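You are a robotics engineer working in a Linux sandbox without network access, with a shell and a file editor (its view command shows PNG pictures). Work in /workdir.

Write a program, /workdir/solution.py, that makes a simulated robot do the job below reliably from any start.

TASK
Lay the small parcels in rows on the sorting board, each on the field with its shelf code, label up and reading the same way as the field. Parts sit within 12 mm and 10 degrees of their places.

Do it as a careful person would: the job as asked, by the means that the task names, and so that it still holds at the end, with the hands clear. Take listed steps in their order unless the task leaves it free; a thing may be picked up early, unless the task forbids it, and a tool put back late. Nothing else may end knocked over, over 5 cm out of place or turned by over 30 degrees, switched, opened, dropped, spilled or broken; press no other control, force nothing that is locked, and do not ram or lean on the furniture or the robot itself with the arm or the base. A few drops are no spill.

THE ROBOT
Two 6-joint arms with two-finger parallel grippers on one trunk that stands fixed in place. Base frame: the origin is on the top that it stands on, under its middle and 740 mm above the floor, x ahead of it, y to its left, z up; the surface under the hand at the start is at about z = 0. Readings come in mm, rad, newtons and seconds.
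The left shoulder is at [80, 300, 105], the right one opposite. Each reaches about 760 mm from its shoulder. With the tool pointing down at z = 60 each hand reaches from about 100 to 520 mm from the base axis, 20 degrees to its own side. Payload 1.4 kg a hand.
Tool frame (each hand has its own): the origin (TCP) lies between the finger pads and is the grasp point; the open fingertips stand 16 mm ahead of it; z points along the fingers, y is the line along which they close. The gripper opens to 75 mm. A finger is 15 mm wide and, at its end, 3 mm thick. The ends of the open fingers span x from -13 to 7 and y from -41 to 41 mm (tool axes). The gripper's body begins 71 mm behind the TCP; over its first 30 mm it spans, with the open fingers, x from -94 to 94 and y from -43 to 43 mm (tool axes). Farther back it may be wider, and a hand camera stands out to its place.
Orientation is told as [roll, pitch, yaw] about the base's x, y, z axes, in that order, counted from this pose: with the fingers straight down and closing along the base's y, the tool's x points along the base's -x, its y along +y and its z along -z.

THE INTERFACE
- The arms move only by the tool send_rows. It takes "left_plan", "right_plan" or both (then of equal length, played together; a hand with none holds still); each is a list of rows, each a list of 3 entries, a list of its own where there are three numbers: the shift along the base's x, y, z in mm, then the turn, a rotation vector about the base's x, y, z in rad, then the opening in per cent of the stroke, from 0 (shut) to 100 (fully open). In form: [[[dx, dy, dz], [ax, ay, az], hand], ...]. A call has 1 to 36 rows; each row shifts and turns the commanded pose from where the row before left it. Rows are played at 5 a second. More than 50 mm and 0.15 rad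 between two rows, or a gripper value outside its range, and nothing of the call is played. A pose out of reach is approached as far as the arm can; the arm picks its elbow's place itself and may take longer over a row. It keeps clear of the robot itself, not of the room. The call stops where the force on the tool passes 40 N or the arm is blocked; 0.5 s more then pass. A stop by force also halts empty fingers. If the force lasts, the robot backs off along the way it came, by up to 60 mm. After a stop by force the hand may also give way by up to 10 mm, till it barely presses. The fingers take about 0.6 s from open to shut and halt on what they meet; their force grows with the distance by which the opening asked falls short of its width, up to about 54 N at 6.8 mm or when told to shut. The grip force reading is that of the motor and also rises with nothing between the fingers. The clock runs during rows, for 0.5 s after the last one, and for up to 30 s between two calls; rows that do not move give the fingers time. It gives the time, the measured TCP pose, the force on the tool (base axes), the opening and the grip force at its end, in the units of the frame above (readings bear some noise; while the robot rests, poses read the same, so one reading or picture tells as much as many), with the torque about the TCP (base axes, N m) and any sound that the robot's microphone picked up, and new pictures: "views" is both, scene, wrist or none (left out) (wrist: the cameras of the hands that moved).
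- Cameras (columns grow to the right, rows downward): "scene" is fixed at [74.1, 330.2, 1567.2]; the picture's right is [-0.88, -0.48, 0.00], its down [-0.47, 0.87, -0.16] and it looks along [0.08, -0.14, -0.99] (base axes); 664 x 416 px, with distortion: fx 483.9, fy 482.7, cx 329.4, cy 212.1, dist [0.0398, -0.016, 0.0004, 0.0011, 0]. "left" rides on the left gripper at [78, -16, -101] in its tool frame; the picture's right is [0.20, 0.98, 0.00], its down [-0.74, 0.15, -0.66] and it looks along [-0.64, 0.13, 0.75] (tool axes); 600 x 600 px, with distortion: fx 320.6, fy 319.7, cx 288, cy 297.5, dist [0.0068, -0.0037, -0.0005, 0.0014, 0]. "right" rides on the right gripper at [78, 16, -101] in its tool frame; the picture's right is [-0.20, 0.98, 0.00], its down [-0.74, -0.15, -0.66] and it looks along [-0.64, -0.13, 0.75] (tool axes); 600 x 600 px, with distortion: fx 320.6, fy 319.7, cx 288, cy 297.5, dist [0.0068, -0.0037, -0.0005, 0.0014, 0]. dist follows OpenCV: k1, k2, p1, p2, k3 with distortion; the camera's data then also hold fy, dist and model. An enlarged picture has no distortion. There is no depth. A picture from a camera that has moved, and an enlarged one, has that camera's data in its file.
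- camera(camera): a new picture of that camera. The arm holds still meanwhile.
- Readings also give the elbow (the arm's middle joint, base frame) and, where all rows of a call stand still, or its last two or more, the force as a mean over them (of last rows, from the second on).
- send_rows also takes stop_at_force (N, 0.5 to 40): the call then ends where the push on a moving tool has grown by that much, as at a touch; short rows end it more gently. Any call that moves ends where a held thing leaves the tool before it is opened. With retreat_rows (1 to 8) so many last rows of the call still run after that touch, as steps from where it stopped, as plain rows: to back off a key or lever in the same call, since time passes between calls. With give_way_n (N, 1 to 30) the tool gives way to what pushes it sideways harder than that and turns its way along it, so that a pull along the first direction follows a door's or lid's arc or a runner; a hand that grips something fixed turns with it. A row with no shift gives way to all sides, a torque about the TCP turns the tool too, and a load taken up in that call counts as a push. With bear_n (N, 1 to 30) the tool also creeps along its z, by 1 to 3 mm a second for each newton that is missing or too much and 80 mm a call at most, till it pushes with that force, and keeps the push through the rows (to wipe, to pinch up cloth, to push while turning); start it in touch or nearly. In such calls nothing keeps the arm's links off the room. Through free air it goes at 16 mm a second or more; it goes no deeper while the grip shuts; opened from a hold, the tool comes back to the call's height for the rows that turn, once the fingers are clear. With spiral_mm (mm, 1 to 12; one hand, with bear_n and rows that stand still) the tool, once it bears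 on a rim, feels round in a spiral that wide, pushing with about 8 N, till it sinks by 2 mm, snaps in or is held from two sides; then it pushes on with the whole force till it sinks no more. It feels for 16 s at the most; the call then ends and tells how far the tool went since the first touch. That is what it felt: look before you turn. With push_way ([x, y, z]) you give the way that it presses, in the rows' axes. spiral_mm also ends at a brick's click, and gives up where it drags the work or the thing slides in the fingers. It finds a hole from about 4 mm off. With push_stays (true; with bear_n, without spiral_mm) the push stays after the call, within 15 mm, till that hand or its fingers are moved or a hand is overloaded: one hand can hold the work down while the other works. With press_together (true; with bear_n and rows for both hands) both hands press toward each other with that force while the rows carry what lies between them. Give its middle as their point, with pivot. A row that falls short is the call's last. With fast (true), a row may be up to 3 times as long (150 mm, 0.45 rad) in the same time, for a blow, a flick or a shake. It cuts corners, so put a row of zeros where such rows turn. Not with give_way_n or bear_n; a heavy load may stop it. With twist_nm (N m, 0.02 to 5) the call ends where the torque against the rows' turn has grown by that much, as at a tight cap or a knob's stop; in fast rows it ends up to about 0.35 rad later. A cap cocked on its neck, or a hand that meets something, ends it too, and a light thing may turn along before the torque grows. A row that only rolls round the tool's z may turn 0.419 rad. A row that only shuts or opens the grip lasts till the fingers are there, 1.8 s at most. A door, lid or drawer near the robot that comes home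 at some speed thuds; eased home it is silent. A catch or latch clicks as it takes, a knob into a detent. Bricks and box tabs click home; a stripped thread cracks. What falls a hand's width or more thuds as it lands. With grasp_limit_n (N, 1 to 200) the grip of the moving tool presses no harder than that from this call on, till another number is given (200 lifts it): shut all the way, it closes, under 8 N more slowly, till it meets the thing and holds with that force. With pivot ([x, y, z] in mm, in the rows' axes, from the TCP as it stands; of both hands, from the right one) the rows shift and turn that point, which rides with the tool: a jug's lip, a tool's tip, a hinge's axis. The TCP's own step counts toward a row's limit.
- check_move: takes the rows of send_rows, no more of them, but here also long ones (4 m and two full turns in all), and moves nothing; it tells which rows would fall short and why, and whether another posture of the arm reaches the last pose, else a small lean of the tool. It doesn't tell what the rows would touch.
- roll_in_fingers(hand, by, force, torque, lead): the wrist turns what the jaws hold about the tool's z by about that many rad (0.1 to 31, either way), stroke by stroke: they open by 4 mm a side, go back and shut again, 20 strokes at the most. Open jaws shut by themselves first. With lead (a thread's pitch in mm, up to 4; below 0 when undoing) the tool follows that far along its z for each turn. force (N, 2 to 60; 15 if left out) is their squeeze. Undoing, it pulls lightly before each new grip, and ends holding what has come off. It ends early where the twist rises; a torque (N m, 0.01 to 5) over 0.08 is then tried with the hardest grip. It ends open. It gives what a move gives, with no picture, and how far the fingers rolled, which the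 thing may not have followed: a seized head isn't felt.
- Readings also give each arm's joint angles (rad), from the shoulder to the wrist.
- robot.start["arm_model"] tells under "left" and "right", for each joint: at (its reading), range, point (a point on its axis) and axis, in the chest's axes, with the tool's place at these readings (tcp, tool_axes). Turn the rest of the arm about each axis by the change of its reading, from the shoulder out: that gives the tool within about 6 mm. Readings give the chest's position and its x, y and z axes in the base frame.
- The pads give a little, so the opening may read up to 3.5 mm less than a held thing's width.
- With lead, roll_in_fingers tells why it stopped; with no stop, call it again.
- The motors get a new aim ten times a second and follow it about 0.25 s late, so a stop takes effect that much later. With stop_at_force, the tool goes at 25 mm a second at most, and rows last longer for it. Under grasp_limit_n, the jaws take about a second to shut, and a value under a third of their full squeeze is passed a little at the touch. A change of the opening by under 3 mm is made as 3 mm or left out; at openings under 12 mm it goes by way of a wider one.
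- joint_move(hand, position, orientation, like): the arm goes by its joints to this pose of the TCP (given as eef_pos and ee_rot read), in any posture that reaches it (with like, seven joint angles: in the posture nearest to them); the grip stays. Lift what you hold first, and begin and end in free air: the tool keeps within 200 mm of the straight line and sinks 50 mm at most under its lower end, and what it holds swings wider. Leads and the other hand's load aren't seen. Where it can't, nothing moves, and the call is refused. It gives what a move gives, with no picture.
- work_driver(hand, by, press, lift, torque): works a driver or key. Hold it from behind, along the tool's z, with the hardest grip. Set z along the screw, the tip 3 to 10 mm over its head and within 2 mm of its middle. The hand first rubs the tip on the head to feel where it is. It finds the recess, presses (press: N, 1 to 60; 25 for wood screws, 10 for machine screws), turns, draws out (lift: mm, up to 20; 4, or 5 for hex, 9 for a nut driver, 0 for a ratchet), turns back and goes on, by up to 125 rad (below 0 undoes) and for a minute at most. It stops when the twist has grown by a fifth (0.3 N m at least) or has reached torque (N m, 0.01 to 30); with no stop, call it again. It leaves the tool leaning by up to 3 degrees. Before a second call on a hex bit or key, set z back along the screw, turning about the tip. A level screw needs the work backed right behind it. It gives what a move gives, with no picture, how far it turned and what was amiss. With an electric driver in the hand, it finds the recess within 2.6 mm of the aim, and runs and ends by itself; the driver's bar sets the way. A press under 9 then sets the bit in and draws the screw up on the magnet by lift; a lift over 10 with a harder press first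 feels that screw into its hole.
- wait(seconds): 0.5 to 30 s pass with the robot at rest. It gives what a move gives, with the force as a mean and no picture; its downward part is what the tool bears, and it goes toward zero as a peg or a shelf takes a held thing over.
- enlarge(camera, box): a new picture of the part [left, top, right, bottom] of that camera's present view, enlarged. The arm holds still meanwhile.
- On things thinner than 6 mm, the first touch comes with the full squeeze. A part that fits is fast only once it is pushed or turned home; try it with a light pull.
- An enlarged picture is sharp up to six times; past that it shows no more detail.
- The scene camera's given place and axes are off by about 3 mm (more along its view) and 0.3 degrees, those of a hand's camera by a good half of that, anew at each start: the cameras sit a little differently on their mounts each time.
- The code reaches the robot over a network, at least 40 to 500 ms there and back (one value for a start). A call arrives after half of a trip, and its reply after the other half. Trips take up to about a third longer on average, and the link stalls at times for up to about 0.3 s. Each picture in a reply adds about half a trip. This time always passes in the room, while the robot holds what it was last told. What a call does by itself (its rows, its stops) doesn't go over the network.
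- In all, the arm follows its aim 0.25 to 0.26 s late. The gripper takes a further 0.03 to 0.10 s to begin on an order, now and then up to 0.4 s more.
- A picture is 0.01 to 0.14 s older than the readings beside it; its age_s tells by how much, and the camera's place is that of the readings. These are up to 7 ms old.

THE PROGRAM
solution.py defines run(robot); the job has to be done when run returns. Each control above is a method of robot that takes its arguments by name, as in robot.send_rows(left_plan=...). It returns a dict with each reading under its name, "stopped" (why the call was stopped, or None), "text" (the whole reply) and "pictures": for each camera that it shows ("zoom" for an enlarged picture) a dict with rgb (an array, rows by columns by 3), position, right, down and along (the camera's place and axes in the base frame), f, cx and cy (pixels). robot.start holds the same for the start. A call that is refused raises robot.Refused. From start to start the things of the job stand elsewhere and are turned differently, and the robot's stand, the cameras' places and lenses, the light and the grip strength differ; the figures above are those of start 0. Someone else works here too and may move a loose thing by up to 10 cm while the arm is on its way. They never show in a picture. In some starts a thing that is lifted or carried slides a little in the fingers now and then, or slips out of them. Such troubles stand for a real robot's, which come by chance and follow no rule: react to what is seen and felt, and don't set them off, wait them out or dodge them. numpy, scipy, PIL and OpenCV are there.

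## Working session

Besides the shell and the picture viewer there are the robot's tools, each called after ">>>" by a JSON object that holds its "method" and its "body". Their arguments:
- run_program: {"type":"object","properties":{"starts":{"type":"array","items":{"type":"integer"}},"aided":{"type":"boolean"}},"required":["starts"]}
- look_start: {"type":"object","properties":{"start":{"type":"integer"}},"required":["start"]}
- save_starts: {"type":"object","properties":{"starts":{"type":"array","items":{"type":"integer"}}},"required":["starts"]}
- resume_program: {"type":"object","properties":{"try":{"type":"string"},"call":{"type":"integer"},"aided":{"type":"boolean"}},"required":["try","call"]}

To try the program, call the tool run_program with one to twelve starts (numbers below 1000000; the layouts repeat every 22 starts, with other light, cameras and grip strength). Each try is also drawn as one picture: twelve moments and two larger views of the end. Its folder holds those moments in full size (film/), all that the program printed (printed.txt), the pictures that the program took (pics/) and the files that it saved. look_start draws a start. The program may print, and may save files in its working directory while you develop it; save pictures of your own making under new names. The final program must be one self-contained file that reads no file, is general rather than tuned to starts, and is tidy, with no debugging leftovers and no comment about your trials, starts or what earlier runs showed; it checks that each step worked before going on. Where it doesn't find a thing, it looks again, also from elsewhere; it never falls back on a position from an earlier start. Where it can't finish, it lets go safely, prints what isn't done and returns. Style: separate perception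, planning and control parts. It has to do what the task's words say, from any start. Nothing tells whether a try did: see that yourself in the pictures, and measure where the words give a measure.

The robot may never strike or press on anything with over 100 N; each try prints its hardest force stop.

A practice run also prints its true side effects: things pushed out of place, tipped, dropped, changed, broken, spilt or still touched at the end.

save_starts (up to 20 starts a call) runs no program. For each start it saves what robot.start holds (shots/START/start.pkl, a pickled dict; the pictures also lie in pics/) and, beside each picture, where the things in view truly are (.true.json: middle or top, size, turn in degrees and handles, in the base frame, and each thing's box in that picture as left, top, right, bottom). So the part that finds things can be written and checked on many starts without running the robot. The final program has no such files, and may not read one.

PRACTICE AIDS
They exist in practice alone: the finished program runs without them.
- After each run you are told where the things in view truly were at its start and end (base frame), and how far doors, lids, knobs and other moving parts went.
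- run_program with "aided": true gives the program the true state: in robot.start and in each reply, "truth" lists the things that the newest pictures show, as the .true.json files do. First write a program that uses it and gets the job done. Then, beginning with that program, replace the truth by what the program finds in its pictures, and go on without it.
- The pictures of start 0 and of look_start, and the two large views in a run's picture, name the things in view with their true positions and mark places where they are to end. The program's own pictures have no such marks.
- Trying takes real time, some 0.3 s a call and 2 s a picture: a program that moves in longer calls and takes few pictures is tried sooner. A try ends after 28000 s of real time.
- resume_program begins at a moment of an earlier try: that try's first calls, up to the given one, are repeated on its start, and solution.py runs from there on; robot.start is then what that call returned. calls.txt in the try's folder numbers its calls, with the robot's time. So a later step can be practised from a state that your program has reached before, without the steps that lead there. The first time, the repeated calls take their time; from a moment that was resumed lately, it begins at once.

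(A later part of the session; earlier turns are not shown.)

```bash
cd /workdir; cat src/25_reading.py src/30_labels.py src/35_outlines.py
```

```text
# ======================================================================================
# Perception: reading codes
# ======================================================================================

# Pen paths of the characters in a box 10 wide and 20 high, y downward, as written and as printed.
WRITTEN = {
    "0": [(5, 0), (1, 3), (0, 10), (1, 17), (5, 20), (9, 17), (10, 10), (9, 3), (5, 0)],
    "1": [(5, 0), (5, 20)],
    "2": [(0, 4), (2, 1), (5, 0), (8, 2), (9, 6), (5, 13), (0, 20), (10, 20)],
    "3": [(0, 2), (4, 0), (8, 2), (8, 6), (3, 9), (8, 11), (10, 15), (7, 19), (3, 20), (0, 18)],
    "4": [(10, 13), (0, 13), (7.5, 0), (7.5, 20)],
    "5": [(9, 0), (2, 0), (1, 8.5), (5, 7.5), (9, 10), (10, 15), (7, 19), (3, 20), (0, 18)],
    "6": [(8, 0), (4, 2), (1, 8), (0, 14), (2, 19), (5, 20), (9, 18), (10, 13), (6, 10), (3, 11), (1, 13)],
    "7": [(0, 0), (10, 0), (4, 20)],
    "8": [(5, 0), (1, 2), (1, 6), (5, 9.5), (9, 13), (9, 18), (5, 20), (1, 18), (1, 13), (5, 9.5),
          (9, 6), (9, 2), (5, 0)],
    "9": [(9, 7), (5, 10), (1, 8), (0, 4), (4, 0), (8, 1), (10, 5), (8, 14), (5, 20)],
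    "-": [(1, 11), (9, 11)],
}
PRINTED = {
    "0": [(3, 0), (0, 2), (0, 18), (3, 20), (7, 20), (10, 18), (10, 2), (7, 0), (3, 0)],
    "1": [(0, 3), (8, 0), (8, 20), (10, 20), (10, 0)],
    "2": [(0, 5), (0, 2), (3, 0), (7, 0), (10, 2), (10, 6), (1, 16), (0, 20), (10, 20)],
    "3": [(0, 4), (0, 2), (3, 0), (7, 0), (10, 2), (10, 6), (5, 9), (10, 12), (10, 18), (7, 20), (3, 20),
          (0, 18), (0, 15)],
    "4": [(10, 15), (0, 15), (4, 0), (8, 0), (8, 20)],
    "5": [(9, 0), (0, 0), (0, 9), (4, 7), (8, 7), (10, 9), (10, 18), (7, 20), (3, 20), (0, 18), (0, 15)],
    "6": [(10, 3), (7, 0), (3, 0), (0, 2), (0, 18), (3, 20), (7, 20), (10, 18), (10, 11), (7, 9), (0, 9.5)],
    "7": [(0, 0), (10, 0), (10, 3), (4, 13), (3, 20)],
    "8": [(3, 0), (0, 2), (0, 6), (5, 9), (10, 12), (10, 18), (7, 20), (3, 20), (0, 18), (0, 12), (5, 9),
          (10, 6), (10, 2), (7, 0), (3, 0)],
    "9": [(0, 17), (3, 20), (7, 20), (10, 18), (10, 2), (7, 0), (3, 0), (0, 2), (0, 9), (3, 11), (10, 10.5)],
}
READ_PITCH = 0.5
DIRECTIONS = 8


def stroke_maps(ink):
    """For each direction, how much every pixel looks like part of a pen stroke running that way."""
    maps = []
    along, across = np.meshgrid(np.arange(-8, 9), np.arange(-8, 9))
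    for angle in np.arange(DIRECTIONS) * np.pi / DIRECTIONS:
        u = along * np.cos(angle) + across * np.sin(angle)
        v = across * np.cos(angle) - along * np.sin(angle)
        core = np.exp(-u * u / 12.0 - v * v / 2.0)
        flank = np.exp(-u * u / 12.0 - (np.abs(v) - 4) ** 2 / 2.0)
        maps.append(cv2.filter2D(ink, -1, (core / core.sum() - flank / flank.sum()).astype(np.float32)))
    maps = np.array(maps)
    maps = np.where(maps > 0.7 * maps.max(0), maps, 0)
    return np.array([cv2.dilate(np.minimum(m / 0.45, 1.0), disc(1)) for m in maps]) - 0.5


def glyph_scores(maps, character, height):
    """The best fit of a character of this height for each place of its middle."""
    pad = int(height)
    padded = np.pad(maps, ((0, 0), (pad, pad), (pad, pad)), constant_values=-0.5)
    rows, columns = maps.shape[1:]
    best = np.full((rows, columns), -1e3, np.float32)
    widths = (0.45,) if character in "1-" else (0.36, 0.45, 0.55)
    for width, slant in itertools.product(widths, (-0.06, 0.04, 0.14)):
        path = (np.array(WRITTEN[character], float) - (5, 10)) * (width * height / 10, height / 20)
        path[:, 0] -= slant * path[:, 1]
        total = np.zeros((rows, columns), np.float32)
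        for start, end in zip(path[:-1], path[1:]):
            length = np.linalg.norm(end - start)
            count = int(np.ceil(length / 4))
            direction = int(round(np.arctan2(*(end - start)[::-1]) / np.pi * DIRECTIONS)) % DIRECTIONS
            for part in (np.arange(count) + 0.5) / count:
                x, y = np.round(start + part * (end - start)).astype(int) + pad
                total += padded[direction, y:y + rows, x:x + columns] * np.float32(length / count)
        best = np.maximum(best, total)
    return best * READ_PITCH


def code_scores(ink, codes, heights):
    """For each code, how many mm of pen stroke it explains when written across the image."""
    maps = stroke_maps(ink)
    scores = dict.fromkeys(codes, -1e3)
    for height in np.array(heights) / READ_PITCH:
        slack = np.ones((2 * int(0.08 * height) + 1, 1), np.uint8)
        glyphs = {c: cv2.dilate(glyph_scores(maps, c, height), slack) for c in set("".join(codes))}
        for code in codes:
            total = glyphs[code[0]]
            for before, character in zip(code, code[1:]):
                room = sum(0.1 if c == "1" else 0.2 for c in (before, character)) * height
                reach = np.full_like(total, -1e3)
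                for step in range(int(room), min(int(room + 0.45 * height), total.shape[1])):
                    reach[:, step:] = np.maximum(reach[:, step:], total[:, :-step])
                total = reach + glyphs[character]
            scores[code] = max(scores[code], float(total.max()))
    return scores


def ink_of(rgb, reach):
    """Darkness from 0 to 1 against the paper found within so many pixels."""
    grey = rgb.astype(np.float32).mean(-1)
    paper = blur(cv2.dilate(blur(grey, 1.5), disc(reach)), reach / 2)
    dark = 1 - grey / np.maximum(paper, 1.0)
    return np.clip(dark / max(np.percentile(dark, 98), 0.3), 0, 1).astype(np.float32)


def read_label(rgb, codes):
    """Scores of the codes for the handwriting on a label taken as upright."""
    return code_scores(ink_of(rgb, 9)[:int(0.55 * len(rgb))], codes, (14.5, 16.5, 18.5, 21.0))


def printed_digits(view, pose):
    """For each tall character printed at this place, from left to right, its likeness to the ten digits."""
    sheet = Sheet.covering(pose, 46, 23, 0.25)
    ink = ink_of(view.sample(sheet.points())[0], 24)
    stats = cv2.connectedComponentsWithStats(morph(ink > 0.55, cv2.MORPH_ERODE, 3).astype(np.uint8))[2]
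    forms = []
    for path in PRINTED.values():
        form = np.zeros((100, 50), np.uint8)
        cv2.polylines(form, [np.round(np.array(path) * (3, 4.2) + (10, 8)).astype(np.int32)], False, 1, 17)
        forms.append(blur(form, 2).ravel())
    digits = []
    for x, y, width, height, _ in sorted(stats[1:].tolist()):
        if height * sheet.pitch > 12:
            crop = ink[max(y - 3, 0):y + height + 3, max(x - 3, 0):x + width + 3]
            digits.append(np.corrcoef(cv2.resize(crop, (50, 100)).ravel(), forms)[0, 1:])
    return digits


def read_row(view, poses):
    """The codes of a row of fields, which share a shelf number, and how well they read."""
    strips = [printed_digits(view, pose) for pose in poses]
    if len({len(strip) for strip in strips}) > 1 or len(strips[0]) < 2 or len(strips) > 10:
        return [], 0.0
    strips = np.nan_to_num(np.array(strips))
    shelf = strips[:, :-1].mean(0)
    index, places = linear_sum_assignment(-strips[:, -1])
    codes = ["".join(map(str, shelf.argmax(1))) + f"-{place}" for place in places]
    return codes, float(shelf.max(1).mean() + strips[index, -1, places].mean())


# ======================================================================================
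# Perception: labels
# ======================================================================================

LABEL_SHARE = 0.8


def paperness(rgb):
    """Log brightness that is high only for white."""
    return log_colour(rgb.min(-1))


def paper_edge(view, frame, length, paper):
    """Offset, slope and clearness of the paper's edge that runs roughly along the frame's x."""
    sheet = Sheet.covering(frame @ shift(y=-3), length, 18, 0.25)
    rgb, seen = view.sample(sheet.points())
    if seen.mean() < 0.8:
        return 0.0, 0.0, 0.0
    off = cv2.GaussianBlur(log_colour(rgb), (0, 0), 3, sigmaY=1.0) - paper(sheet.points())
    white = np.exp(-(np.abs(off).max(-1) + np.ptp(off, axis=-1)) ** 2 / 0.4 ** 2)
    columns, rows = np.arange(0, sheet.shape[1], 3), np.arange(sheet.shape[0])
    slopes = np.linspace(-0.06, 0.06, 25)
    where = np.round(rows[:, None] - slopes[:, None, None] * (columns - columns.mean())).astype(int)
    profiles = white[np.clip(where, 0, rows[-1]), columns].mean(-1)
    rises = blur(np.gradient(profiles, axis=1), 1.0) / sheet.pitch
    best = rises.max(1).argmax()
    outermost = np.argmax(profiles[best] > 0.78 * profiles[best].max())
    first = max(outermost - 6, 0)
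    row = first + rises[best, first:outermost + 3].argmax()
    return sheet.local((0, row))[1] - 3, slopes[best], rises[best, row]


def paper_colour(view, pose, size):
    """A function that gives the colour which a label's blank paper has at points, shadows included."""
    def terms(points):
        x, y = np.moveaxis(np.clip(apply(inverse(pose), points)[..., :2] / size, -0.6, 0.6), -1, 0)
        return np.stack([np.ones_like(x), x, y, y * y], -1)

    points = Sheet.covering(pose, *(size - 4), 1.0).points()
    colour = log_colour(view.sample(points)[0])
    blank = cv2.morphologyEx(colour.mean(-1), cv2.MORPH_BLACKHAT, disc(6)) < 0.08
    design, colour, trust = terms(points[blank]), colour[blank], np.ones((blank.sum(), 1))
    for _ in range(4):
        weights = np.linalg.lstsq(design * trust, colour * trust, rcond=None)[0]
        trust = 1 / (1 + (np.abs(colour - design @ weights).max(1, keepdims=True) / 0.05) ** 2)
    return lambda where: terms(where) @ weights


def sharpen_label(view, pose, size):
    """Fits a rough label rectangle to the paper's edges. Returns its pose, size and weakest edge."""
    paper = paper_colour(view, pose, size)
    for _ in range(2):
        halves, lengths = np.tile(size[::-1], 2) / 2, np.tile(size, 2) - 4
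        offsets, slopes, strengths = np.transpose([
            paper_edge(view, pose @ turn("z", k * np.pi / 2) @ shift(y=halves[k]), lengths[k], paper) for k in range(4)])
        top, left, bottom, right = halves + offsets
        pose = pose @ level((right - left) / 2, (top - bottom) / 2, 0, np.average(slopes, weights=lengths ** 2))
        size = np.maximum([left + right, top + bottom], 12.0)
    return pose, size, strengths.min()


def bright_rectangles(sheet, image, seen):
    """Label-sized shapes that stand out at some threshold: how well each fills its rectangle, and that rectangle."""
    closed = cv2.morphologyEx(image * seen, cv2.MORPH_CLOSE, disc(1))
    for threshold in np.arange(*np.percentile(image[seen], (40, 99.9)), 0.035):
        bright = morph(closed > threshold, cv2.MORPH_OPEN, 1).astype(np.uint8)
        for contour in cv2.findContours(bright, cv2.RETR_CCOMP, cv2.CHAIN_APPROX_SIMPLE)[0]:
            area = cv2.contourArea(contour) * sheet.pitch ** 2
            if 1300 < area < 6500:
                pose, size = sheet.frame_of(cv2.minAreaRect(contour))
                if 28 < size[0] < 58 and 56 < size[1] < 112 and area > 0.75 * size.prod():
                    yield area / size.prod(), pose, size


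def find_labels(view, sheet):
    """Poses and sizes of the white, printed rectangles in the sheet's plane; which end is up is open."""
    rgb, seen = view.sample(sheet.points().astype(np.float32))
    if not seen.any():
        return []
    rgb = blur(rgb, 0.6)
    paper, colour = paperness(rgb), log_colour(blur(rgb, 0.7))
    inked = (cv2.morphologyEx(paper, cv2.MORPH_BLACKHAT, disc(3 / sheet.pitch)) > 0.35).astype(np.float32)
    cool = colour[..., 2] - colour[..., 0]
    cool_paper = paper + 2.5 * np.minimum(cool, np.median(cool[seen & (paper >= np.percentile(paper[seen], 99))]) + 0.15)
    rough = [found for image in (paper, cool_paper) for found in bright_rectangles(sheet, image, seen)]
    labels = []
    for _, pose, size in sorted(rough, key=lambda found: -found[0]):
        if all(gap(pose, other)[0] > 25 for other, _ in labels):
            if 0.06 < sheet.sample(inked, Sheet.covering(pose, *(size - 5), 1.0).points()).mean() < 0.4:
                pose, size, strength = sharpen_label(view, pose, size)
                if strength > 0.04 and 1.45 < size[1] / size[0] < 2.6:
                    labels.append((pose, size))
    return labels


def label_scores(view, pose, size, codes):
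    """Turns the label's pose upright by what reads best, and gives the scores of the codes."""
    readings = []
    for upright in (pose, pose @ turn("z", np.pi)):
        rgb, _ = view.sample(Sheet.covering(upright, *(size - 1), READ_PITCH).points())
        readings.append((upright, read_label(rgb, codes)))
    return max(readings, key=lambda reading: max(reading[1].values()))


def print_share(view, usable, frame, size):
    """The share of a face that is dark print on lighter ground, or None if too little of it shows."""
    sheet = Sheet.covering(frame, *size, 0.5)
    rgb, seen = view.sample(sheet.points(), usable=usable)
    if seen.mean() < 0.35:
        return None
    return float((cv2.morphologyEx(paperness(blur(rgb, 0.8)), cv2.MORPH_BLACKHAT, disc(7)) > 0.3)[seen].mean())


# ======================================================================================
# Perception: outlines of parcels that show no label
# ======================================================================================

EDGE_RADIUS = 4.0


@dataclass(eq=False)
class Outline:
    """A view's evidence for things: +1 where something covers the ground, -1 where it is bare."""
    view: View
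    evidence: np.ndarray

    @classmethod
    def of(cls, view, usable, ground, scale=0.5):
        matrix = np.diag([scale, scale, 1.0]) @ view.matrix
        matrix[:2, 2] += (scale - 1) / 2
        rgb = cv2.resize(view.rgb, None, fx=scale, fy=scale, interpolation=cv2.INTER_AREA)
        usable = cv2.resize(usable, rgb.shape[1::-1], interpolation=cv2.INTER_NEAREST)
        small = View(rgb, view.pose, matrix, usable)
        pixels = np.stack(np.meshgrid(np.arange(rgb.shape[1]), np.arange(rgb.shape[0])), -1)
        points = small.on_plane(pixels, BOARD_TOP / 2)
        known = (MAP_SHEET.sample(ground.known.astype(np.float32), points) > 0.99) & (usable > 0)
        if known.sum() < 500:
            return cls(small, np.zeros(known.shape, np.float32))
        on_board = MAP_SHEET.sample(ground.height, points) > BOARD_TOP / 2
        expected, colour = MAP_SHEET.sample(ground.colour, points), log_colour(blur(rgb, 0.7))
        source = np.dstack([hue(expected), np.ones(known.shape)])
        bare, inputs, outputs = known, source[known][::7], hue(colour)[known][::7]
        mixing = np.vstack([np.eye(2), np.median(outputs - inputs[:, :2], 0)])
        for width in (0.2, 0.1, 0.07, 0.07):
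            trust = 1 / (1 + (np.linalg.norm(outputs - inputs @ mixing, axis=1) / width) ** 4)
            weighted = inputs * trust[:, None]
            anchor = 0.002 * trust.sum() * np.diag([1.0, 1.0, 0.0])
            mixing = np.linalg.solve(weighted.T @ inputs + anchor, weighted.T @ outputs + anchor[:, :2])
        tint = (source @ mixing).astype(np.float32)
        green = np.maximum(tint[..., 0] - np.percentile(tint[..., 0][known], 3), 0)
        off_green = cls._beyond(hue(colour)[..., 0], tint[..., 0]) / (0.07 + 0.35 * green)
        off_hue = np.hypot(off_green, cls._beyond(hue(colour)[..., 1], tint[..., 1]) / (0.1 + 0.15 * green))
        bare = known & (off_hue < 0.7)
        light = expected.mean(-1) + masked_blur(colour.mean(-1) - expected.mean(-1), bare, 25)
        off_light = cls._beyond(colour.mean(-1), light.astype(np.float32))
        strange = np.maximum(off_hue, np.where(off_light > 0, off_light / 0.22, -off_light / np.where(on_board, 0.3, 1.2)))
        sure = np.where(on_board, 0.6, np.clip(green / 0.25, 0.2, 1.0))
        evidence = np.clip(2 * (strange - 1), -1, 1)
        return cls(small, (np.where(evidence < 0, evidence * sure, evidence) * known).astype(np.float32))

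    @staticmethod
    def _beyond(value, expected):
        return value - np.clip(value, cv2.erode(expected, disc(1)), cv2.dilate(expected, disc(1)))

    def less(self, boxes, margin=2.0):
        return Outline(self.view, self.evidence * self.view.without(boxes, margin))

    def contour(self, box):
        """The outline in the picture of a box with rounded edges, or None if it isn't ahead."""
        corners = box.corners(-EDGE_RADIUS)
        depth = apply(inverse(self.view.pose), corners)[:, 2]
        if depth.min() < 25:
            return None
        angles = np.arange(8) * np.pi / 4
        ring = np.stack([np.cos(angles), np.sin(angles)], 1) * EDGE_RADIUS * self.view.matrix[0, 0]
        pixels = (self.view.project(corners)[:, None] + ring / depth[:, None, None]).reshape(-1, 2)
        return cv2.convexHull(pixels.astype(np.float32))[:, 0]

    def scorer(self, near):
        """A function that sums the evidence, in square mm at the distance of a point, within a box's outline."""
        sums = np.cumsum(blur(self.evidence, 0.8), 1)
        steps = ((np.arange(24) + 0.5) / 24).astype(np.float32)[None, :, None]
        pitch = apply(inverse(self.view.pose), near)[2] / self.view.matrix[0, 0]

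        def score(box):
            contour = self.contour(box)
            if contour is None:
                return 0.0
            sides = np.roll(contour, -1, 0) - contour
            where = contour[:, None] + steps * sides[:, None]
            along = cv2.remap(sums, where[..., 0] - 0.5, where[..., 1], cv2.INTER_LINEAR, borderMode=cv2.BORDER_REPLICATE)
            return float(along.mean(1) @ sides[:, 1] * pitch ** 2)

        return score

    def fit(self, guess, spread, ground):
        """The box resting near the guess that fits best, its size known to the spread, and its share of support."""
        score, floor = self.scorer(guess.pose[:3, 3]), ground.board.floor_at(guess.pose)

        def box_of(values):
            size = np.maximum(values[3:], 20.0)
            return Box(level(values[0], values[1], floor + size[2], values[2] / 60), size)

        def cost(values):
            return 20 * np.sum(((values[3:] - guess.size) / spread) ** 2) - score(box_of(values))

        best = np.r_[guess.pose[:2, 3], 60 * yaw_of(guess.pose), guess.size]
        for step in (8.0, 3.0):
            simplex = best + np.vstack([np.zeros(6), step * np.eye(6)])
            best = minimize(cost, best, method="Nelder-Mead",
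                            options=dict(initial_simplex=simplex, xatol=0.2, fatol=1.0, maxfev=500)).x
        box = box_of(best)
        whole = Outline(self.view, np.ones_like(self.evidence)).scorer(guess.pose[:3, 3])(box)
        return box, score(box) / max(whole, 1.0)

    def boxes(self, ground):
        """Boxes for the parcel-sized things that the evidence shows on the table, the clearest first."""
        boxes, rest = [], self
        pitch = self.view.eye[2] / self.view.matrix[0, 0]
        for _ in range(14):
            heat = blur(rest.evidence, 16 / pitch)
            if heat.max() < 0.2:
                break
            peak = np.unravel_index(heat.argmax(), heat.shape)[::-1]
            middle = self.view.on_plane(peak, 35.0)
            guesses = [Box(level(*middle[:2], 50, yaw) @ shift(y=along), np.array([42.0, 98.0, 50.0]))
                       for yaw in np.arange(12) * np.pi / 12 for along in (-24, -12, 0, 12, 24)]
            box, support = rest.fit(max(guesses, key=rest.scorer(middle)), (12, 20, 4), ground)
            if box.size[0] > box.size[1]:
                box = Box(box.pose @ turn("z", np.pi / 2), box.size[[1, 0, 2]])
            if support > 0.25 and 26 < box.size[0] < 70 and 40 < box.size[1] < 135:
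                boxes.append(box)
                rest = rest.less([box], 4.0)
            blank = np.ones(heat.shape, np.uint8)
            cv2.circle(blank, tuple(map(int, peak)), int(25 / pitch), 0, -1)
            rest = Outline(rest.view, rest.evidence * blank)
        return boxes
```

```bash
cd /workdir; cat src/40_scene.py
```

```text
# ======================================================================================
# Perception: the scene
# ======================================================================================

USUAL_HEIGHT, TALLEST = 42.0, 56.0
# How far a label may be from where it is expected: across, along, up, and about these three axes.
FROM_AFAR = (8, 8, 0.05, 0.001, 0.001, 0.1)
FROM_NEAR = (8, 8, 10, 0.1, 0.1, 0.1)
IN_HAND = (1.5, 10, 8, 0.2, 0.03, 0.02)
LABEL_SCALES = (4, 2.5, 1.5)
PRINT_SHARE = 0.04


def rim_points(size):
    """Points round a box at half its height and at its foot, in its frame."""
    across, along = np.linspace(-0.5, 0.5, 3), np.linspace(-0.5, 0.5, 6)
    return np.array(list(itertools.product(across, along, (-0.5, -0.95)))) * size


def spacing(box, other):
    """How far apart two boxes are when seen from above."""
    a, b = (Box(level(*box.pose[:2, 3], 50, yaw_of(box.pose)), np.r_[box.size[:2], 100]) for box in (box, other))
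    return min(p.distance(apply(q.pose, rim_points(q.size) * (1, 1, 0.5))).min() for p, q in ((a, b), (b, a)))


@dataclass(eq=False)
class Parcel:
    """A parcel. The frame of its box is that of the label, if one shows on top."""
    box: Box
    label: Pattern = None
    readings: list = field(default_factory=list)
    eye: np.ndarray = None      # Where the label was seen from, for as long as its height is a guess.
    sized: bool = False         # The label's size and the parcel's height have been measured.
    perched: bool = False       # It may lie on something or lean on it.
    printed: bool = False       # There is print on top, though no label was made out.
    faced: bool = False         # It is known that a label which doesn't show on top isn't toward -x either.
    code: str = None
    failures: int = 0

    @property
    def bulk(self):
        """The room that it may take up."""
        ceiling = 2 * TALLEST if self.perched else TALLEST if self.eye is not None else 0.0
        extra = max(ceiling - self.box.size[2], 0.0)
        return Box(self.box.pose @ shift(z=extra), self.box.size + (0, 0, extra))

    @property
    def label_size(self):
        return np.array(self.label.shade.shape[::-1]) * self.label.pitch - 4

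    def slid(self, pose, rise):
        """The pose, moved up along the line on which the label was seen."""
        sight = self.eye - pose[:3, 3]
        return shift(*sight * rise / sight[2]) @ pose

    def read(self, view, usable, codes):
        """Adds a reading of the label if all of it shows."""
        rgb, seen = view.sample(Sheet.covering(self.box.pose, *(self.label_size - 2), READ_PITCH).points(), usable=usable)
        if seen.all():
            self.readings.append(read_label(rgb, codes))

    def find_label(self, view, usable, spread):
        """The best fit of the label near where it is expected."""
        starts = [self.box.pose]
        if self.perched and self.eye is not None and spread is FROM_NEAR:
            tilts = [np.eye(4)] + [turn(axis, angle) for axis in "xy" for angle in (-0.45, 0.45)]
            starts += [self.slid(self.box.pose, rise) @ tilt for rise in (18, 42) for tilt in tilts]
        fit = self.label.fit(view, usable, self.box.pose, spread, LABEL_SCALES)
        for start in starts:
            if fit.agreement < 0.8:
                other = self.label.fit(view, usable, self.label.search(view, usable, start, 30), spread, LABEL_SCALES)
                fit = max(fit, other, key=lambda option: option.agreement ** 2 * option.area)
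        return fit

    def triangulate(self, pose, eye):
        """Corrects the label's scale, and the pose found with it, by the two lines of sight."""
        apart = (self.box.pose[:3, 3] - self.eye) - (pose[:3, 3] - eye)
        scale = float(np.clip((eye - self.eye) @ apart / (apart @ apart), 0.8, 1.25))
        self.label = replace(self.label, pitch=self.label.pitch * scale)
        self.box.size[:2] *= scale
        return shift(*(scale - 1) * (pose[:3, 3] - eye)) @ pose


class Scene:
    """What is known of the board and the parcels, in the frame in which the scene camera sees them."""

    def __init__(self, board):
        self.board, self.ground, self.overview = board, None, None
        self.parcels, self.lost, self.mirages = [], [], []
        self.fixtures = TRUNK + FOOTINGS + [board.rail]

    @property
    def missing(self):
        return len(self.board.fields) - len(self.parcels)

    def others(self, parcel):
        return [other.box for other in self.parcels if other is not parcel]

    def lose(self, parcel):
        """Takes a parcel off the table's list, but remembers its label."""
        self.parcels.remove(parcel)
        if parcel.sized and parcel.label is not None:
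            self.lost.append(parcel)

    def regain(self, parcel):
        self.lost = [other for other in self.lost if other is not parcel]
        self.parcels.append(parcel)

    def touches(self, parcel):
        return min(spacing(parcel.box, other) for other in self.others(parcel) + [self.board.rail]) < 2

    def visible(self, view, parcel):
        """The view's usable mask, less what may stand before a parcel."""
        distance = np.linalg.norm(parcel.box.pose[:2, 3] - view.eye[:2])
        top = parcel.box.corners()[:, 2].max()
        return view.without([box for box in self.others(parcel) + self.fixtures if box.pose[2, 3] > top - 3
                             and np.linalg.norm(box.pose[:2, 3] - view.eye[:2]) < distance and spacing(box, parcel.box) > 0], 0)

    def follow(self, view, parcel, near):
        """Finds a labelled parcel again. Gives True, False if it has gone, or None if the view can't tell."""
        fit = parcel.find_label(view, self.visible(view, parcel), FROM_NEAR if near else FROM_AFAR)
        share = fit.area / parcel.label.area
        if share < 0.5 or fit.agreement < 0.68:
            return False if share > 0.8 and (fit.agreement < 0.5 or not near) else None
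        pose = fit.pose
        if near and parcel.eye is not None and (parcel.sized or np.linalg.norm(view.eye - parcel.eye) > 60):
            pose = pose if parcel.sized else parcel.triangulate(pose, view.eye)
            parcel.eye = None
        flat = tilt_of(pose) < 0.07
        parcel.box.pose = level(*pose[:3, 3], yaw_of(pose)) if flat else pose
        if near and parcel.eye is None:
            if not parcel.sized or (flat and not self.touches(parcel)):
                parcel.box.size[2] = np.clip(pose[2, 3] - self.board.floor_at(pose), 20, TALLEST + 4)
            parcel.sized, parcel.perched = True, False
        return True

    def recognise(self, view, pose, size, scores):
        """The lost parcel whose label this is, put where it shows, or None."""
        for parcel in self.lost:
            alike = np.abs(size / parcel.label_size - 1).min() < 0.06
            if alike and scores.get(parcel.code, 0) > max(scores.values()) - 3:
                parcel.eye = view.eye.copy()
                parcel.box.pose = parcel.slid(pose, self.board.floor_at(pose) + parcel.box.size[2] - pose[2, 3])
                return parcel
        return None

    def adopt_labels(self, view, sheet):
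        """Makes parcels of the new labels that show on the sheet; they replace parcels without one at their place."""
        for pose, size in find_labels(view, sheet):
            if any(parcel.label is not None and gap(parcel.box.pose, pose)[0] < 25 for parcel in self.parcels):
                continue
            pose, scores = label_scores(view, pose, size, list(self.board.fields))
            if max(scores.values()) < 12:
                continue
            under = [parcel for parcel in self.parcels if parcel.label is None and parcel.box.distance(pose[:3, 3]) < 12]
            if (found := self.recognise(view, pose, size, scores)) is None:
                shade, seen = view.sample(Sheet.covering(pose, *(size + 4), 0.75).points(), view.shade)
                box = Box(pose, np.r_[size / LABEL_SHARE, pose[2, 3] - self.board.floor_at(pose)])
                sized = any(parcel.sized for parcel in under)
                found = Parcel(box, Pattern(shade, seen, 0.75), [scores], None if sized else view.eye.copy(), sized)
            self.parcels = [parcel for parcel in self.parcels if parcel not in under]
            self.regain(found)

    def outline(self, view):
        return Outline.of(view, view.without(self.fixtures, 4), self.ground)

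    def survey(self, view):
        """Takes in a view of the whole table from above."""
        self.overview, blanks = view, [parcel for parcel in self.parcels if parcel.label is None]
        self.parcels = [parcel for parcel in self.parcels if parcel.label is not None]
        gone = [parcel for parcel in self.parcels if self.follow(view, parcel, False) is False]
        for parcel in gone:
            self.lose(parcel)
        stayed = list(self.parcels)
        self.adopt_labels(view, replace(SURVEY_SHEET, pose=shift(z=USUAL_HEIGHT) @ SURVEY_SHEET.pose))
        new = [parcel for parcel in self.parcels if parcel not in stayed]
        for parcel in gone:
            covers = [other for other in self.parcels if other.sized and spacing(parcel.box, other.box) < 0]
            if covers and parcel not in new and self.missing > 0:
                self.regain(parcel)
        if self.ground is None:
            self.ground = Ground(view, self.board, self.others(None) + TRUNK + FOOTINGS)
        if self.missing > 0:
            outline = self.outline(view).less([parcel.bulk for parcel in self.parcels] + self.mirages, 5)
            for box in outline.boxes(self.ground)[:self.missing]:
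                before = [parcel.failures for parcel in blanks if gap(parcel.box.pose, box.pose)[0] < 30]
                self.parcels.append(Parcel(box, failures=max(before, default=0)))
        for parcel in new:
            parcel.perched = self.touches(parcel)
        self.assign()

    def search(self, view, spot):
        """Takes in a hand camera's view of the table round a spot."""
        self.adopt_labels(view, Sheet.covering(spot, 300, 300, 0.75))
        boxes = self.outline(view).less([parcel.bulk for parcel in self.parcels], 8).boxes(self.ground)
        self.parcels += [Parcel(box) for box in boxes if gap(box.pose, spot)[0] < 120][:max(self.missing, 0)]
        self.assign()

    def examine(self, view, parcel):
        """Looks closely for a parcel. Gives the parcel that is there now, if any."""
        if parcel.label is not None:
            if not self.follow(view, parcel, True):
                return None
            if len(parcel.readings) < 3:
                parcel.read(view, self.visible(view, parcel), list(self.board.fields))
            return parcel
        self.adopt_labels(view, Sheet.covering(parcel.box.pose, 220, 220, 0.75))
        if parcel not in self.parcels:
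            return min(self.parcels, key=lambda other: gap(other.box.pose, parcel.box.pose)[0])
        box, support = self.outline(view).less(self.others(parcel), 3).fit(parcel.box, (2, 3, 1.5), self.ground)
        if support < 0.25:
            self.mirages.append(Box(parcel.box.pose, parcel.box.size * (0.6, 0.6, 1)))
            return None
        share = print_share(view, self.visible(view, parcel), box.pose, 0.55 * box.size[:2])
        parcel.box, parcel.printed = box, share is not None and share > 2 * PRINT_SHARE
        return parcel

    def find_face(self, view, parcel):
        """Tells from the long side of a parcel that shows which way its label faces, and turns its frame that way."""
        box = parcel.box
        if apply(inverse(box.pose), view.eye)[0] < 0:
            box.pose = box.pose @ turn("z", np.pi)
        face = box.pose @ shift(x=box.size[0] / 2, z=-box.size[2] / 2) @ turn("y", np.pi / 2)
        before = [other for other in self.others(parcel) + self.fixtures if apply(inverse(face), other.corners())[:, 2].max() > 10]
        share = print_share(view, view.without(before, 0), face, (0.6 * box.size[2], 0.7 * box.size[1]))
        parcel.faced = True
        if share is not None and share < PRINT_SHARE:
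            box.pose = box.pose @ turn("z", np.pi)

    def assign(self):
        """Gives each label the code that makes all of them read best together."""
        codes = list(self.board.fields)
        labelled = [parcel for parcel in self.parcels if parcel.label is not None]
        scores = [[np.mean([reading[code] for reading in parcel.readings]) for code in codes] for parcel in labelled]
        for parcel in labelled:
            parcel.code = None
        if labelled:
            for row, column in zip(*linear_sum_assignment(scores, maximize=True)):
                labelled[row].code = codes[column]

    def place_of(self, parcel):
        return self.board.fields[parcel.code] @ shift(z=parcel.box.size[2])

    def is_placed(self, parcel, distance=7.0, angle=0.1):
        if parcel.code is None or parcel.eye is not None:
            return False
        step = difference(parcel.box.pose, self.place_of(parcel))
        return np.linalg.norm(step[:2]) < distance and np.linalg.norm(step[3:]) < angle and abs(step[2]) < 9
```

```bash
cd /workdir; cat src/50_planning.py src/60_control.py
```

```text
# ======================================================================================
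# Planning
# ======================================================================================

PICK_PLAYS, PLACE_PLAY = (10.0, 8.0, 6.0, 4.5, 3.0), 5.0
TIP_RETREAT = 50.0
LOOK_HEIGHT = 115.0
MOVE_COST, AWKWARD = 4.0, 6.0
MOST_FAILURES = 5
MIDDLE = np.array([290.0, 0.0])
# Sideways leans of a grasp, for the edge of the reach; the parcel follows the fingers as they shut.
LEANS = np.array([0.0, 0.12, -0.12, 0.24, -0.24, 0.35, -0.35])


@dataclass(eq=False)
class Move:
    """One arm takes a parcel by a grasp, given in the parcel's frame, and lets go of it at a pose."""
    side: str
    grasp: np.ndarray
    goal: np.ndarray
    purpose: str
    cost: float


def aim_for(parcel):
    return "place" if parcel.label is not None else "clear" if parcel.printed else "tip"


def grip_depth(box, purpose):
    """How far below a parcel's top the fingers end."""
    return np.clip(box.size[2] - (17 if purpose == "tip" else 9), 15, 29)


def grasps_for(box, purpose):
    """Tool poses in a parcel's frame, closing across its width, with the cost of each."""
    poses, costs = [], []
    for heading, pitch, along, shallow in itertools.product(
            (90, -90), (0, 10, 20, 30, 40, -10, -20), (0, -15, 15, -32, 32), (False, True)):
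        depth = 15.0 if shallow else grip_depth(box, purpose)
        poses.append(turn("z", np.radians(heading)) @ shift(x=along, z=TIP - depth) @ turn("y", -np.radians(pitch)) @ DOWN)
        costs.append((pitch / 20) ** 2 + abs(along) / 12 + AWKWARD * (shallow + (abs(along) > 20)))
    return np.array(poses), np.array(costs)


def tipped(box, spot):
    """The pose in which a parcel is held over one edge, about to lie down on a spot with its x up."""
    width, _, height = box.size
    angle = np.clip(np.arctan2(width, height) + 0.28, 1.05, 1.35)
    finger_room = (PLACE_PLAY + 4) * np.sin(angle) - (height - grip_depth(box, "tip")) * np.cos(angle)
    return spot @ shift(x=height / 2, z=max(finger_room + 2, 0)) @ turn("y", -angle) @ shift(x=width / 2, z=height)


def landed(box, board):
    """The box of a parcel that was let go over one edge, once it has lain down."""
    spot = level(*apply(box.pose, (-box.size[0] / 2, 0, -box.size[2]))[:2], 0, np.arctan2(-box.pose[0, 1], box.pose[1, 1]))
    spot = spot @ shift(x=-box.size[2] / 2)
    return Box(spot @ shift(z=board.floor_at(spot) + box.size[0]), box.size[::-1].copy())


def retreat_from(tipping):
    """The level shift that draws the lower finger from under a tipped parcel."""
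    return shift(*TIP_RETREAT * tipping[:2, 2] / np.linalg.norm(tipping[:2, 2]))


def clearances(poses, points, obstacles):
    """For each pose, how far the points that ride on it stay from the obstacles, up to 20 mm."""
    room = np.full(len(poses), 20.0)
    spread = np.linalg.norm(points, axis=1).max()
    for box in obstacles:
        near = box.distance(poses[:, :3, 3]) < spread + 20
        if near.any():
            places = points @ poses[near, :3, :3].transpose(0, 2, 1) + poses[near, None, :3, 3]
            room[near] = np.minimum(room[near], box.distance(places).min(1))
    return room


class Planner:
    """Chooses arms, grasps, resting places and ways."""

    def __init__(self, scene, calibrations):
        self.scene, self.calibrations = scene, calibrations

    def obstacles(self, parcel):
        return [other.bulk for other in self.scene.parcels if other is not parcel] + self.scene.fixtures

    def room(self, side, tools):
        return joint_room(self.calibrations[side].joints(tools))

    def stance_costs(self, side, tools, opening, obstacles):
        """How awkward these tool poses are for an arm; infinite where it can't go."""
        room = np.minimum(self.room(side, tools) - 0.05, self.room(side, shift(z=20) @ tools))
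        points = hand_points(side, min(opening, STROKE))
        lowest = (tools[:, 2, :3] @ points.T).min(1) + tools[:, 2, 3]
        able = (room > 0) & (lowest > 2)
        clear = clearances(tools[able], points, obstacles)
        costs = np.full(len(tools), np.inf)
        costs[able] = np.where(clear > -2, 1.5 * np.exp(-room[able] / 0.1) + 3 * np.exp(-clear / 4), np.inf)
        return costs

    def hold_costs(self, poses, grasps, opening, obstacles):
        """Costs of holding a parcel at each pose (rows) with each arm and grasp (columns)."""
        tools = (poses[:, None] @ grasps).reshape(-1, 4, 4)
        return np.hstack([self.stance_costs(side, tools, opening, obstacles).reshape(len(poses), len(grasps)) for side in SIDES])

    def free_spots(self, size, obstacles):
        """Poses on the ground where a box of this size can lie flat and free, with the cost of each."""
        scene, points = self.scene, rim_points(size + (10, 10, 0)) + (0, 0, size[2])
        spots = np.array([level(x, y, 0, yaw) for x in range(135, 450, 35) for y in range(-385, 386, 35)
                          for yaw in np.arange(8) * np.pi / 4])
        foot = (points * (1, 1, 0)) @ spots[:, :3, :3].transpose(0, 2, 1) + spots[:, None, :3, 3]
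        on_board = scene.board.plate.distance(foot + (0, 0, 1)) < 0
        inside = Box(scene.ground.table.pose, scene.ground.table.size - (80, 80, 0)).distance(foot - (0, 0, 1)) < 0
        spots[on_board.all(1), 2, 3] = BOARD_TOP
        spots = spots[inside.all(1) & (on_board.all(1) | ~on_board.any(1))]
        clear = clearances(spots, points, obstacles)
        costs = 2 * np.exp(-clear / 10) + np.linalg.norm(spots[:, :2, 3] - MIDDLE, axis=1) / 150
        return spots[clear > 8], costs[clear > 8]

    def goals(self, parcel, obstacles, purpose):
        """Poses at which to let go of a parcel for this purpose, with the cost of each."""
        box = parcel.box
        if purpose == "place":
            offsets = np.array([0.0, -2.5, 2.5])
            poses = np.array([self.scene.place_of(parcel) @ shift(x=offset) for offset in offsets])
            free = clearances(poses, rim_points(box.size), obstacles) > 3
            return poses[free], np.abs(offsets[free]) / 2.5
        if purpose == "tip":
            spots, costs = self.free_spots(box.size[::-1] + (30, 10, 0), obstacles)
            poses = tipped(box, spots)
        else:
            spots, costs = self.free_spots(box.size, obstacles + [Box(shift(z=50) @ self.scene.board.plate.pose,
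                                                                     self.scene.board.plate.size + (0, 0, 50))])
            poses = spots @ shift(z=box.size[2])
        return poses, costs

    def first_grasps(self, box, purpose, obstacles):
        """The grasps worth weighing, the cost of each as such, and for each arm and grasp its best lean and the cost of that."""
        grasps, costs = grasps_for(box, purpose)
        leans = np.array([shift(z=20 * abs(lean) - 12) @ turn("y", lean) @ shift(z=12) for lean in LEANS])
        leaning = self.hold_costs(box.pose @ leans, grasps, box.size[0] + 2 * PLACE_PLAY, obstacles) + 30 * np.abs(LEANS)[:, None]
        kept = costs < AWKWARD
        kept[np.argsort(costs + leaning.reshape(-1, len(grasps)).min(0))[:6]] = True
        leaning = leaning[:, np.tile(kept, 2)]
        return grasps[kept], costs[kept], leans[leaning.argmin(0)], leaning.min(0)

    def move_for(self, parcel, purpose, rests, arm):
        """The first move of the best way to place, tip or clear away a parcel with up to so many rests, or None."""
        box, obstacles = parcel.box, self.obstacles(parcel)
        grasps, grasp_costs, leans, lean_costs = self.first_grasps(box, purpose, obstacles)
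        goals, goal_costs = self.goals(parcel, obstacles, purpose)
        if not len(goals) or np.isinf(lean_costs).all():
            return None
        wide, narrow = box.size[0] + 2 * PICK_PLAYS[0], box.size[0] + 2 * PLACE_PLAY
        taking = np.tile(grasp_costs, 2) + MOVE_COST
        ending = self.hold_costs(goals, grasps, narrow, obstacles) + goal_costs[:, None]
        if purpose == "tip":
            ending += self.hold_costs(np.array([retreat_from(goal) @ goal for goal in goals]), grasps, narrow, obstacles)
        first = taking + lean_costs + np.repeat([0.4 * (side != arm) for side in SIDES], len(grasps))
        options = [(first + ending, goals, purpose)]
        if rests and options[0][0].min() > 2.3 * MOVE_COST:
            spots, spot_costs = self.free_spots(box.size, obstacles)
            spots = spots @ shift(z=box.size[2])
            resting, onward = self.hold_costs(spots, grasps, wide, obstacles), ending.min(0)
            for _ in range(rests if len(spots) else 0):
                by_spot = resting + ((resting + taking + onward).min(1) + spot_costs)[:, None]
                options.append((first + by_spot, spots, "rest"))
                onward = by_spot.min(0)
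        costs, poses, purpose = min(options, key=lambda option: option[0].min())
        row, column = np.unravel_index(costs.argmin(), costs.shape)
        if np.isinf(costs[row, column]):
            return None
        return Move(SIDES[column // len(grasps)], leans[column] @ grasps[column % len(grasps)], poses[row], purpose, costs[row, column])

    def next_move(self, parcels, arm):
        """Which parcel to move now, why, and how. Those that need room to rest or turn go while the middle is free."""
        def urgency(parcel):
            if parcel.box.corners()[:, 2].max() > parcel.box.size[2] + BOARD_TOP + 7:
                return parcel.failures - 2, 0, 0.0
            if parcel.label is None:
                return parcel.failures - 1, 0, 0.0
            x, y = self.scene.place_of(parcel)[:2, 3]
            move = self.move_for(parcel, "place", 0, arm)
            if move is None or move.cost > 2.3 * MOVE_COST:
                return parcel.failures, 2, -abs(y) - x
            return parcel.failures, 1 if abs(y) > 150 else 3, 500 * (move.side != arm) - x

        for parcel in sorted(parcels, key=urgency):
            if move := self.move_for(parcel, aim_for(parcel), 2, arm):
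                return parcel, aim_for(parcel), move
        return None

    def clearing_move(self, stuck, arm):
        """A move that takes a parcel away which lies on the field of one that is stuck, or close beside that."""
        places = [Box(self.scene.place_of(parcel), parcel.box.size) for parcel in stuck if parcel.code is not None]
        for near, margin in ((places, 8), ([parcel.box for parcel in stuck], 25)):
            for parcel in self.scene.parcels:
                in_the_way = any(spacing(parcel.box, box) < margin for box in near if box is not parcel.box)
                if in_the_way and parcel.failures < MOST_FAILURES and (move := self.move_for(parcel, "clear", 1, arm)):
                    return parcel, "clear", move
        return None

    def opening_for(self, parcel, move):
        """The opening with which the fingers pass best between a parcel and its neighbours."""
        tool, width, obstacles = (parcel.box.pose @ move.grasp)[None], parcel.box.size[0], self.obstacles(parcel)

        def room(play):
            points = hand_points(move.side, width + 2 * play)
            return min(play, clearances(tool, points, obstacles)[0] + 1, apply(tool[0], points)[:, 2].min() + 3)

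        return min(width + 2 * max(PICK_PLAYS, key=room), STROKE)

    def search_spots(self):
        """Places spread over the part of the table that the arms reach, first those hidden from the scene camera."""
        def shown(spot):
            return min(self.scene.overview.sample(Sheet.covering(spot, 160, 160, 10).points())[1].mean(), 0.9)

        spots = [level(x, y, USUAL_HEIGHT, 0) for y in range(-660, 661, 165) for x in (120, 265, 410)]
        return sorted((spot for spot in spots if self.scene.ground.table.distance(spot[:3, 3] * (1, 1, 0)) < 30
                       and min(box.distance(spot[:3, 3]) for box in TRUNK + FOOTINGS) > 20), key=shown)

    def viewpoint(self, parcel, arm, sideways):
        """An arm and a tool pose from which its camera sees a parcel's top, or one of its long sides."""
        box, obstacles, best = parcel.box, self.obstacles(parcel), (np.inf, None, None)
        for side, heading, back in itertools.product(SIDES, np.arange(16) * np.pi / 8, (0, 40, 80, 130)):
            tool = level(*box.pose[:2, 3], LOOK_HEIGHT, yaw_of(box.pose) + heading) @ shift(x=-back) @ DOWN
            tool = self.reachable(side, tool)
            cost = self.stance_costs(side, shift(z=-20) @ tool[None], STROKE, obstacles)[0] + 2.0 * (side != arm)
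            cost += 4 * tilt_of(tool @ DOWN) + abs(back - (80 if sideways else 0)) / 60
            if sideways:
                eye = apply(tool, (78, 0, -101))
                face = apply(box.pose, (np.sign(-np.cos(heading)) * box.size[0] / 2, 0, -0.6 * box.size[2]))
                hidden = clearances(np.eye(4)[None], np.linspace(face, eye, 20)[1:], obstacles)[0]
                cost += 6 * np.sin(heading) ** 2 + 4 * np.exp(-max(hidden, -5) / 6)
            else:
                cost += 1.5 * np.cos(heading) ** 2
            best = min(best, (cost, side, tool), key=lambda option: option[0])
        return best[1:]

    def reachable(self, side, tool):
        """The pose, with the fingers leaned away from the shoulder as little as it takes to get there."""
        x, y = tool[:2, 3] - MOUNTS[side][:2]
        axis = np.array([y, -x, 0.0]) / np.hypot(x, y)
        options = np.tile(tool, (20, 1, 1))
        options[:, :3, :3] = Rotation.from_rotvec(0.035 * np.arange(20)[:, None] * axis).as_matrix() @ tool[:3, :3]
        return options[np.argmax(self.room(side, options) > 0.04)]

    def climb(self, side, tool, load):
        """Poses from the given one straight up till hand and load are above all parcels."""
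        points = np.vstack([hand_points(side, STROKE), load.corners() if load else np.empty((0, 3))])
        tallest = max([TALLEST] + [parcel.bulk.corners()[:, 2].max() for parcel in self.scene.parcels])
        height, poses = tallest + (22 if load else 42), [tool]
        while (lack := height - apply(poses[-1], points)[:, 2].min()) > 1:
            poses.append(self.reachable(side, shift(z=poses[-1][2, 3] - tool[2, 3] + min(lack, 20)) @ tool))
        return poses

    def route(self, side, start, goal, load=None):
        """Poses that lead up from the start and round, over the table, to above the goal."""
        calibration = self.calibrations[side]
        up, end = self.climb(side, start, load), self.climb(side, goal, load)[-1]
        first, last = calibration.joints(up[-1]), calibration.joints(end)
        front = max(start[0, 3], goal[0, 3], self.scene.ground.table.corners()[:, 0].max() - 110)
        sweep = []
        for joints in np.linspace(first, last, int(np.abs(last - first).max() / 0.11) + 2)[1:-1]:
            tool = calibration.true(forward(side, joints))
            crowding = 20 - clearances(tool[None], hand_points(side, STROKE), TRUNK)[0]
            tool[0, 3] = min(tool[0, 3] + crowding, front if load else np.inf)
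            sweep.append(self.climb(side, self.reachable(side, tool), load)[-1])
        return up[1:] + sweep + [end]


# ======================================================================================
# Control
# ======================================================================================

GRIP_FORCE = 30.0
TOUCH_FORCE = 18.0


class Setback(Exception):
    """A step didn't work out, or the table isn't as it was last seen."""


class Link:
    """The robot and its latest readings."""

    def __init__(self, robot):
        self.robot, self.reply = robot, robot.start

    def send(self, plans, **options):
        """Plays rows for one hand or both; gives the reason if they were stopped."""
        length = max(map(len, plans.values()))
        plans = {side: rows + [[[0, 0, 0], [0, 0, 0], rows[-1][2]]] * (length - len(rows)) for side, rows in plans.items()}
        for first in range(0, length, 36):
            try:
                self.reply = self.robot.send_rows(
                    **{f"{side}_plan": rows[first:first + 36] for side, rows in plans.items()}, **options)
            except self.robot.Refused as refusal:
                return f"refused: {refusal}"
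            if reason := self.reply["stopped"] or next((key for key in self.reply if "out of reach" in key), None):
                return reason
        return None

    def picture(self, camera):
        return self.robot.camera(camera=camera)["pictures"][camera]

    def overhead(self, hidden):
        """A sharp view of the whole table, joined from enlarged pictures of the scene camera."""
        overview = View.of(self.picture("scene"))
        tiles = [View.of(self.robot.enlarge(camera="scene", box=box)["pictures"]["zoom"])
                 for box in tile_boxes(overview, cloth_points(overview), SURVEY_SHEET.pitch)]
        view = overhead_view(overview, tiles, SURVEY_SHEET)
        view.usable = view.without(hidden, 0)
        return view


class Arm:
    """Moves one tool to true poses. Each move starts from the measured pose, so errors don't add up."""

    def __init__(self, link, side):
        self.link, self.side, self.calibration = link, side, Calibration(side)
        self.opening = STROKE

    @property
    def read(self):
        pose = shift(*self.link.reply[f"{self.side}_eef_pos"])
        pose[:3, :3] = Rotation.from_euler("xyz", self.link.reply[f"{self.side}_ee_rot"]).as_matrix()
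        return pose @ DOWN

    @property
    def tool(self):
        return self.calibration.true(self.read)

    @property
    def joints(self):
        return joints_for(self.side, self.read)

    @property
    def width(self):
        return self.link.reply[f"{self.side}_gripper_width"]

    def rows(self, reads, stride):
        """Rows that pass through these poses of the motors and then stand still."""
        grip, rows = float(100 * self.opening / STROKE), []
        reads = [attainable(self.side, pose) for pose in reads]
        for start, goal in zip([self.read] + reads, reads):
            step = difference(start, goal)
            count = int(max(np.linalg.norm(step[:3]) / stride, np.linalg.norm(step[3:]) / 0.14)) + 1
            rows += [[(step[:3] / count).tolist(), (step[3:] / count).tolist(), grip]] * count
        return rows + [[[0, 0, 0], [0, 0, 0], grip]]

    def follow(self, poses, stride, **options):
        """Goes through true poses; gives the reason if that was stopped."""
        return self.link.send({self.side: self.rows([self.calibration.read(pose) for pose in poses], stride)}, **options)

    def go(self, poses, stride=48.0):
        """Goes through true poses in free air, and makes sure that it got there."""
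        stopped = self.follow(poses, stride)
        if stopped or gap(self.tool, poses[-1])[0] > 35:
            raise Setback(f"the {self.side} arm didn't get through ({stopped})")

    def feel_to(self, poses, slack=3.5):
        """Goes slowly through true poses where it may meet something. Gives by how much it falls short."""
        self.follow(poses, 6.0, stop_at_force=TOUCH_FORCE)
        if slack < gap(self.tool, poses[-1])[0] < 12:
            self.follow(poses[-1:], 6.0, stop_at_force=TOUCH_FORCE)
        return gap(self.tool, poses[-1])[0]

    def swing_rows(self, joints):
        """Rows that turn all joints evenly to these angles."""
        count = int(np.abs(joints - self.joints).max() / 0.09) + 2
        return self.rows([forward(self.side, q) for q in np.linspace(self.joints, joints, count)[1:]], 48.0)

    def grip(self, opening):
        self.opening = float(np.clip(opening, 0.0, STROKE))
        return self.link.send({self.side: self.rows([], 1.0)}, grasp_limit_n=GRIP_FORCE)
```

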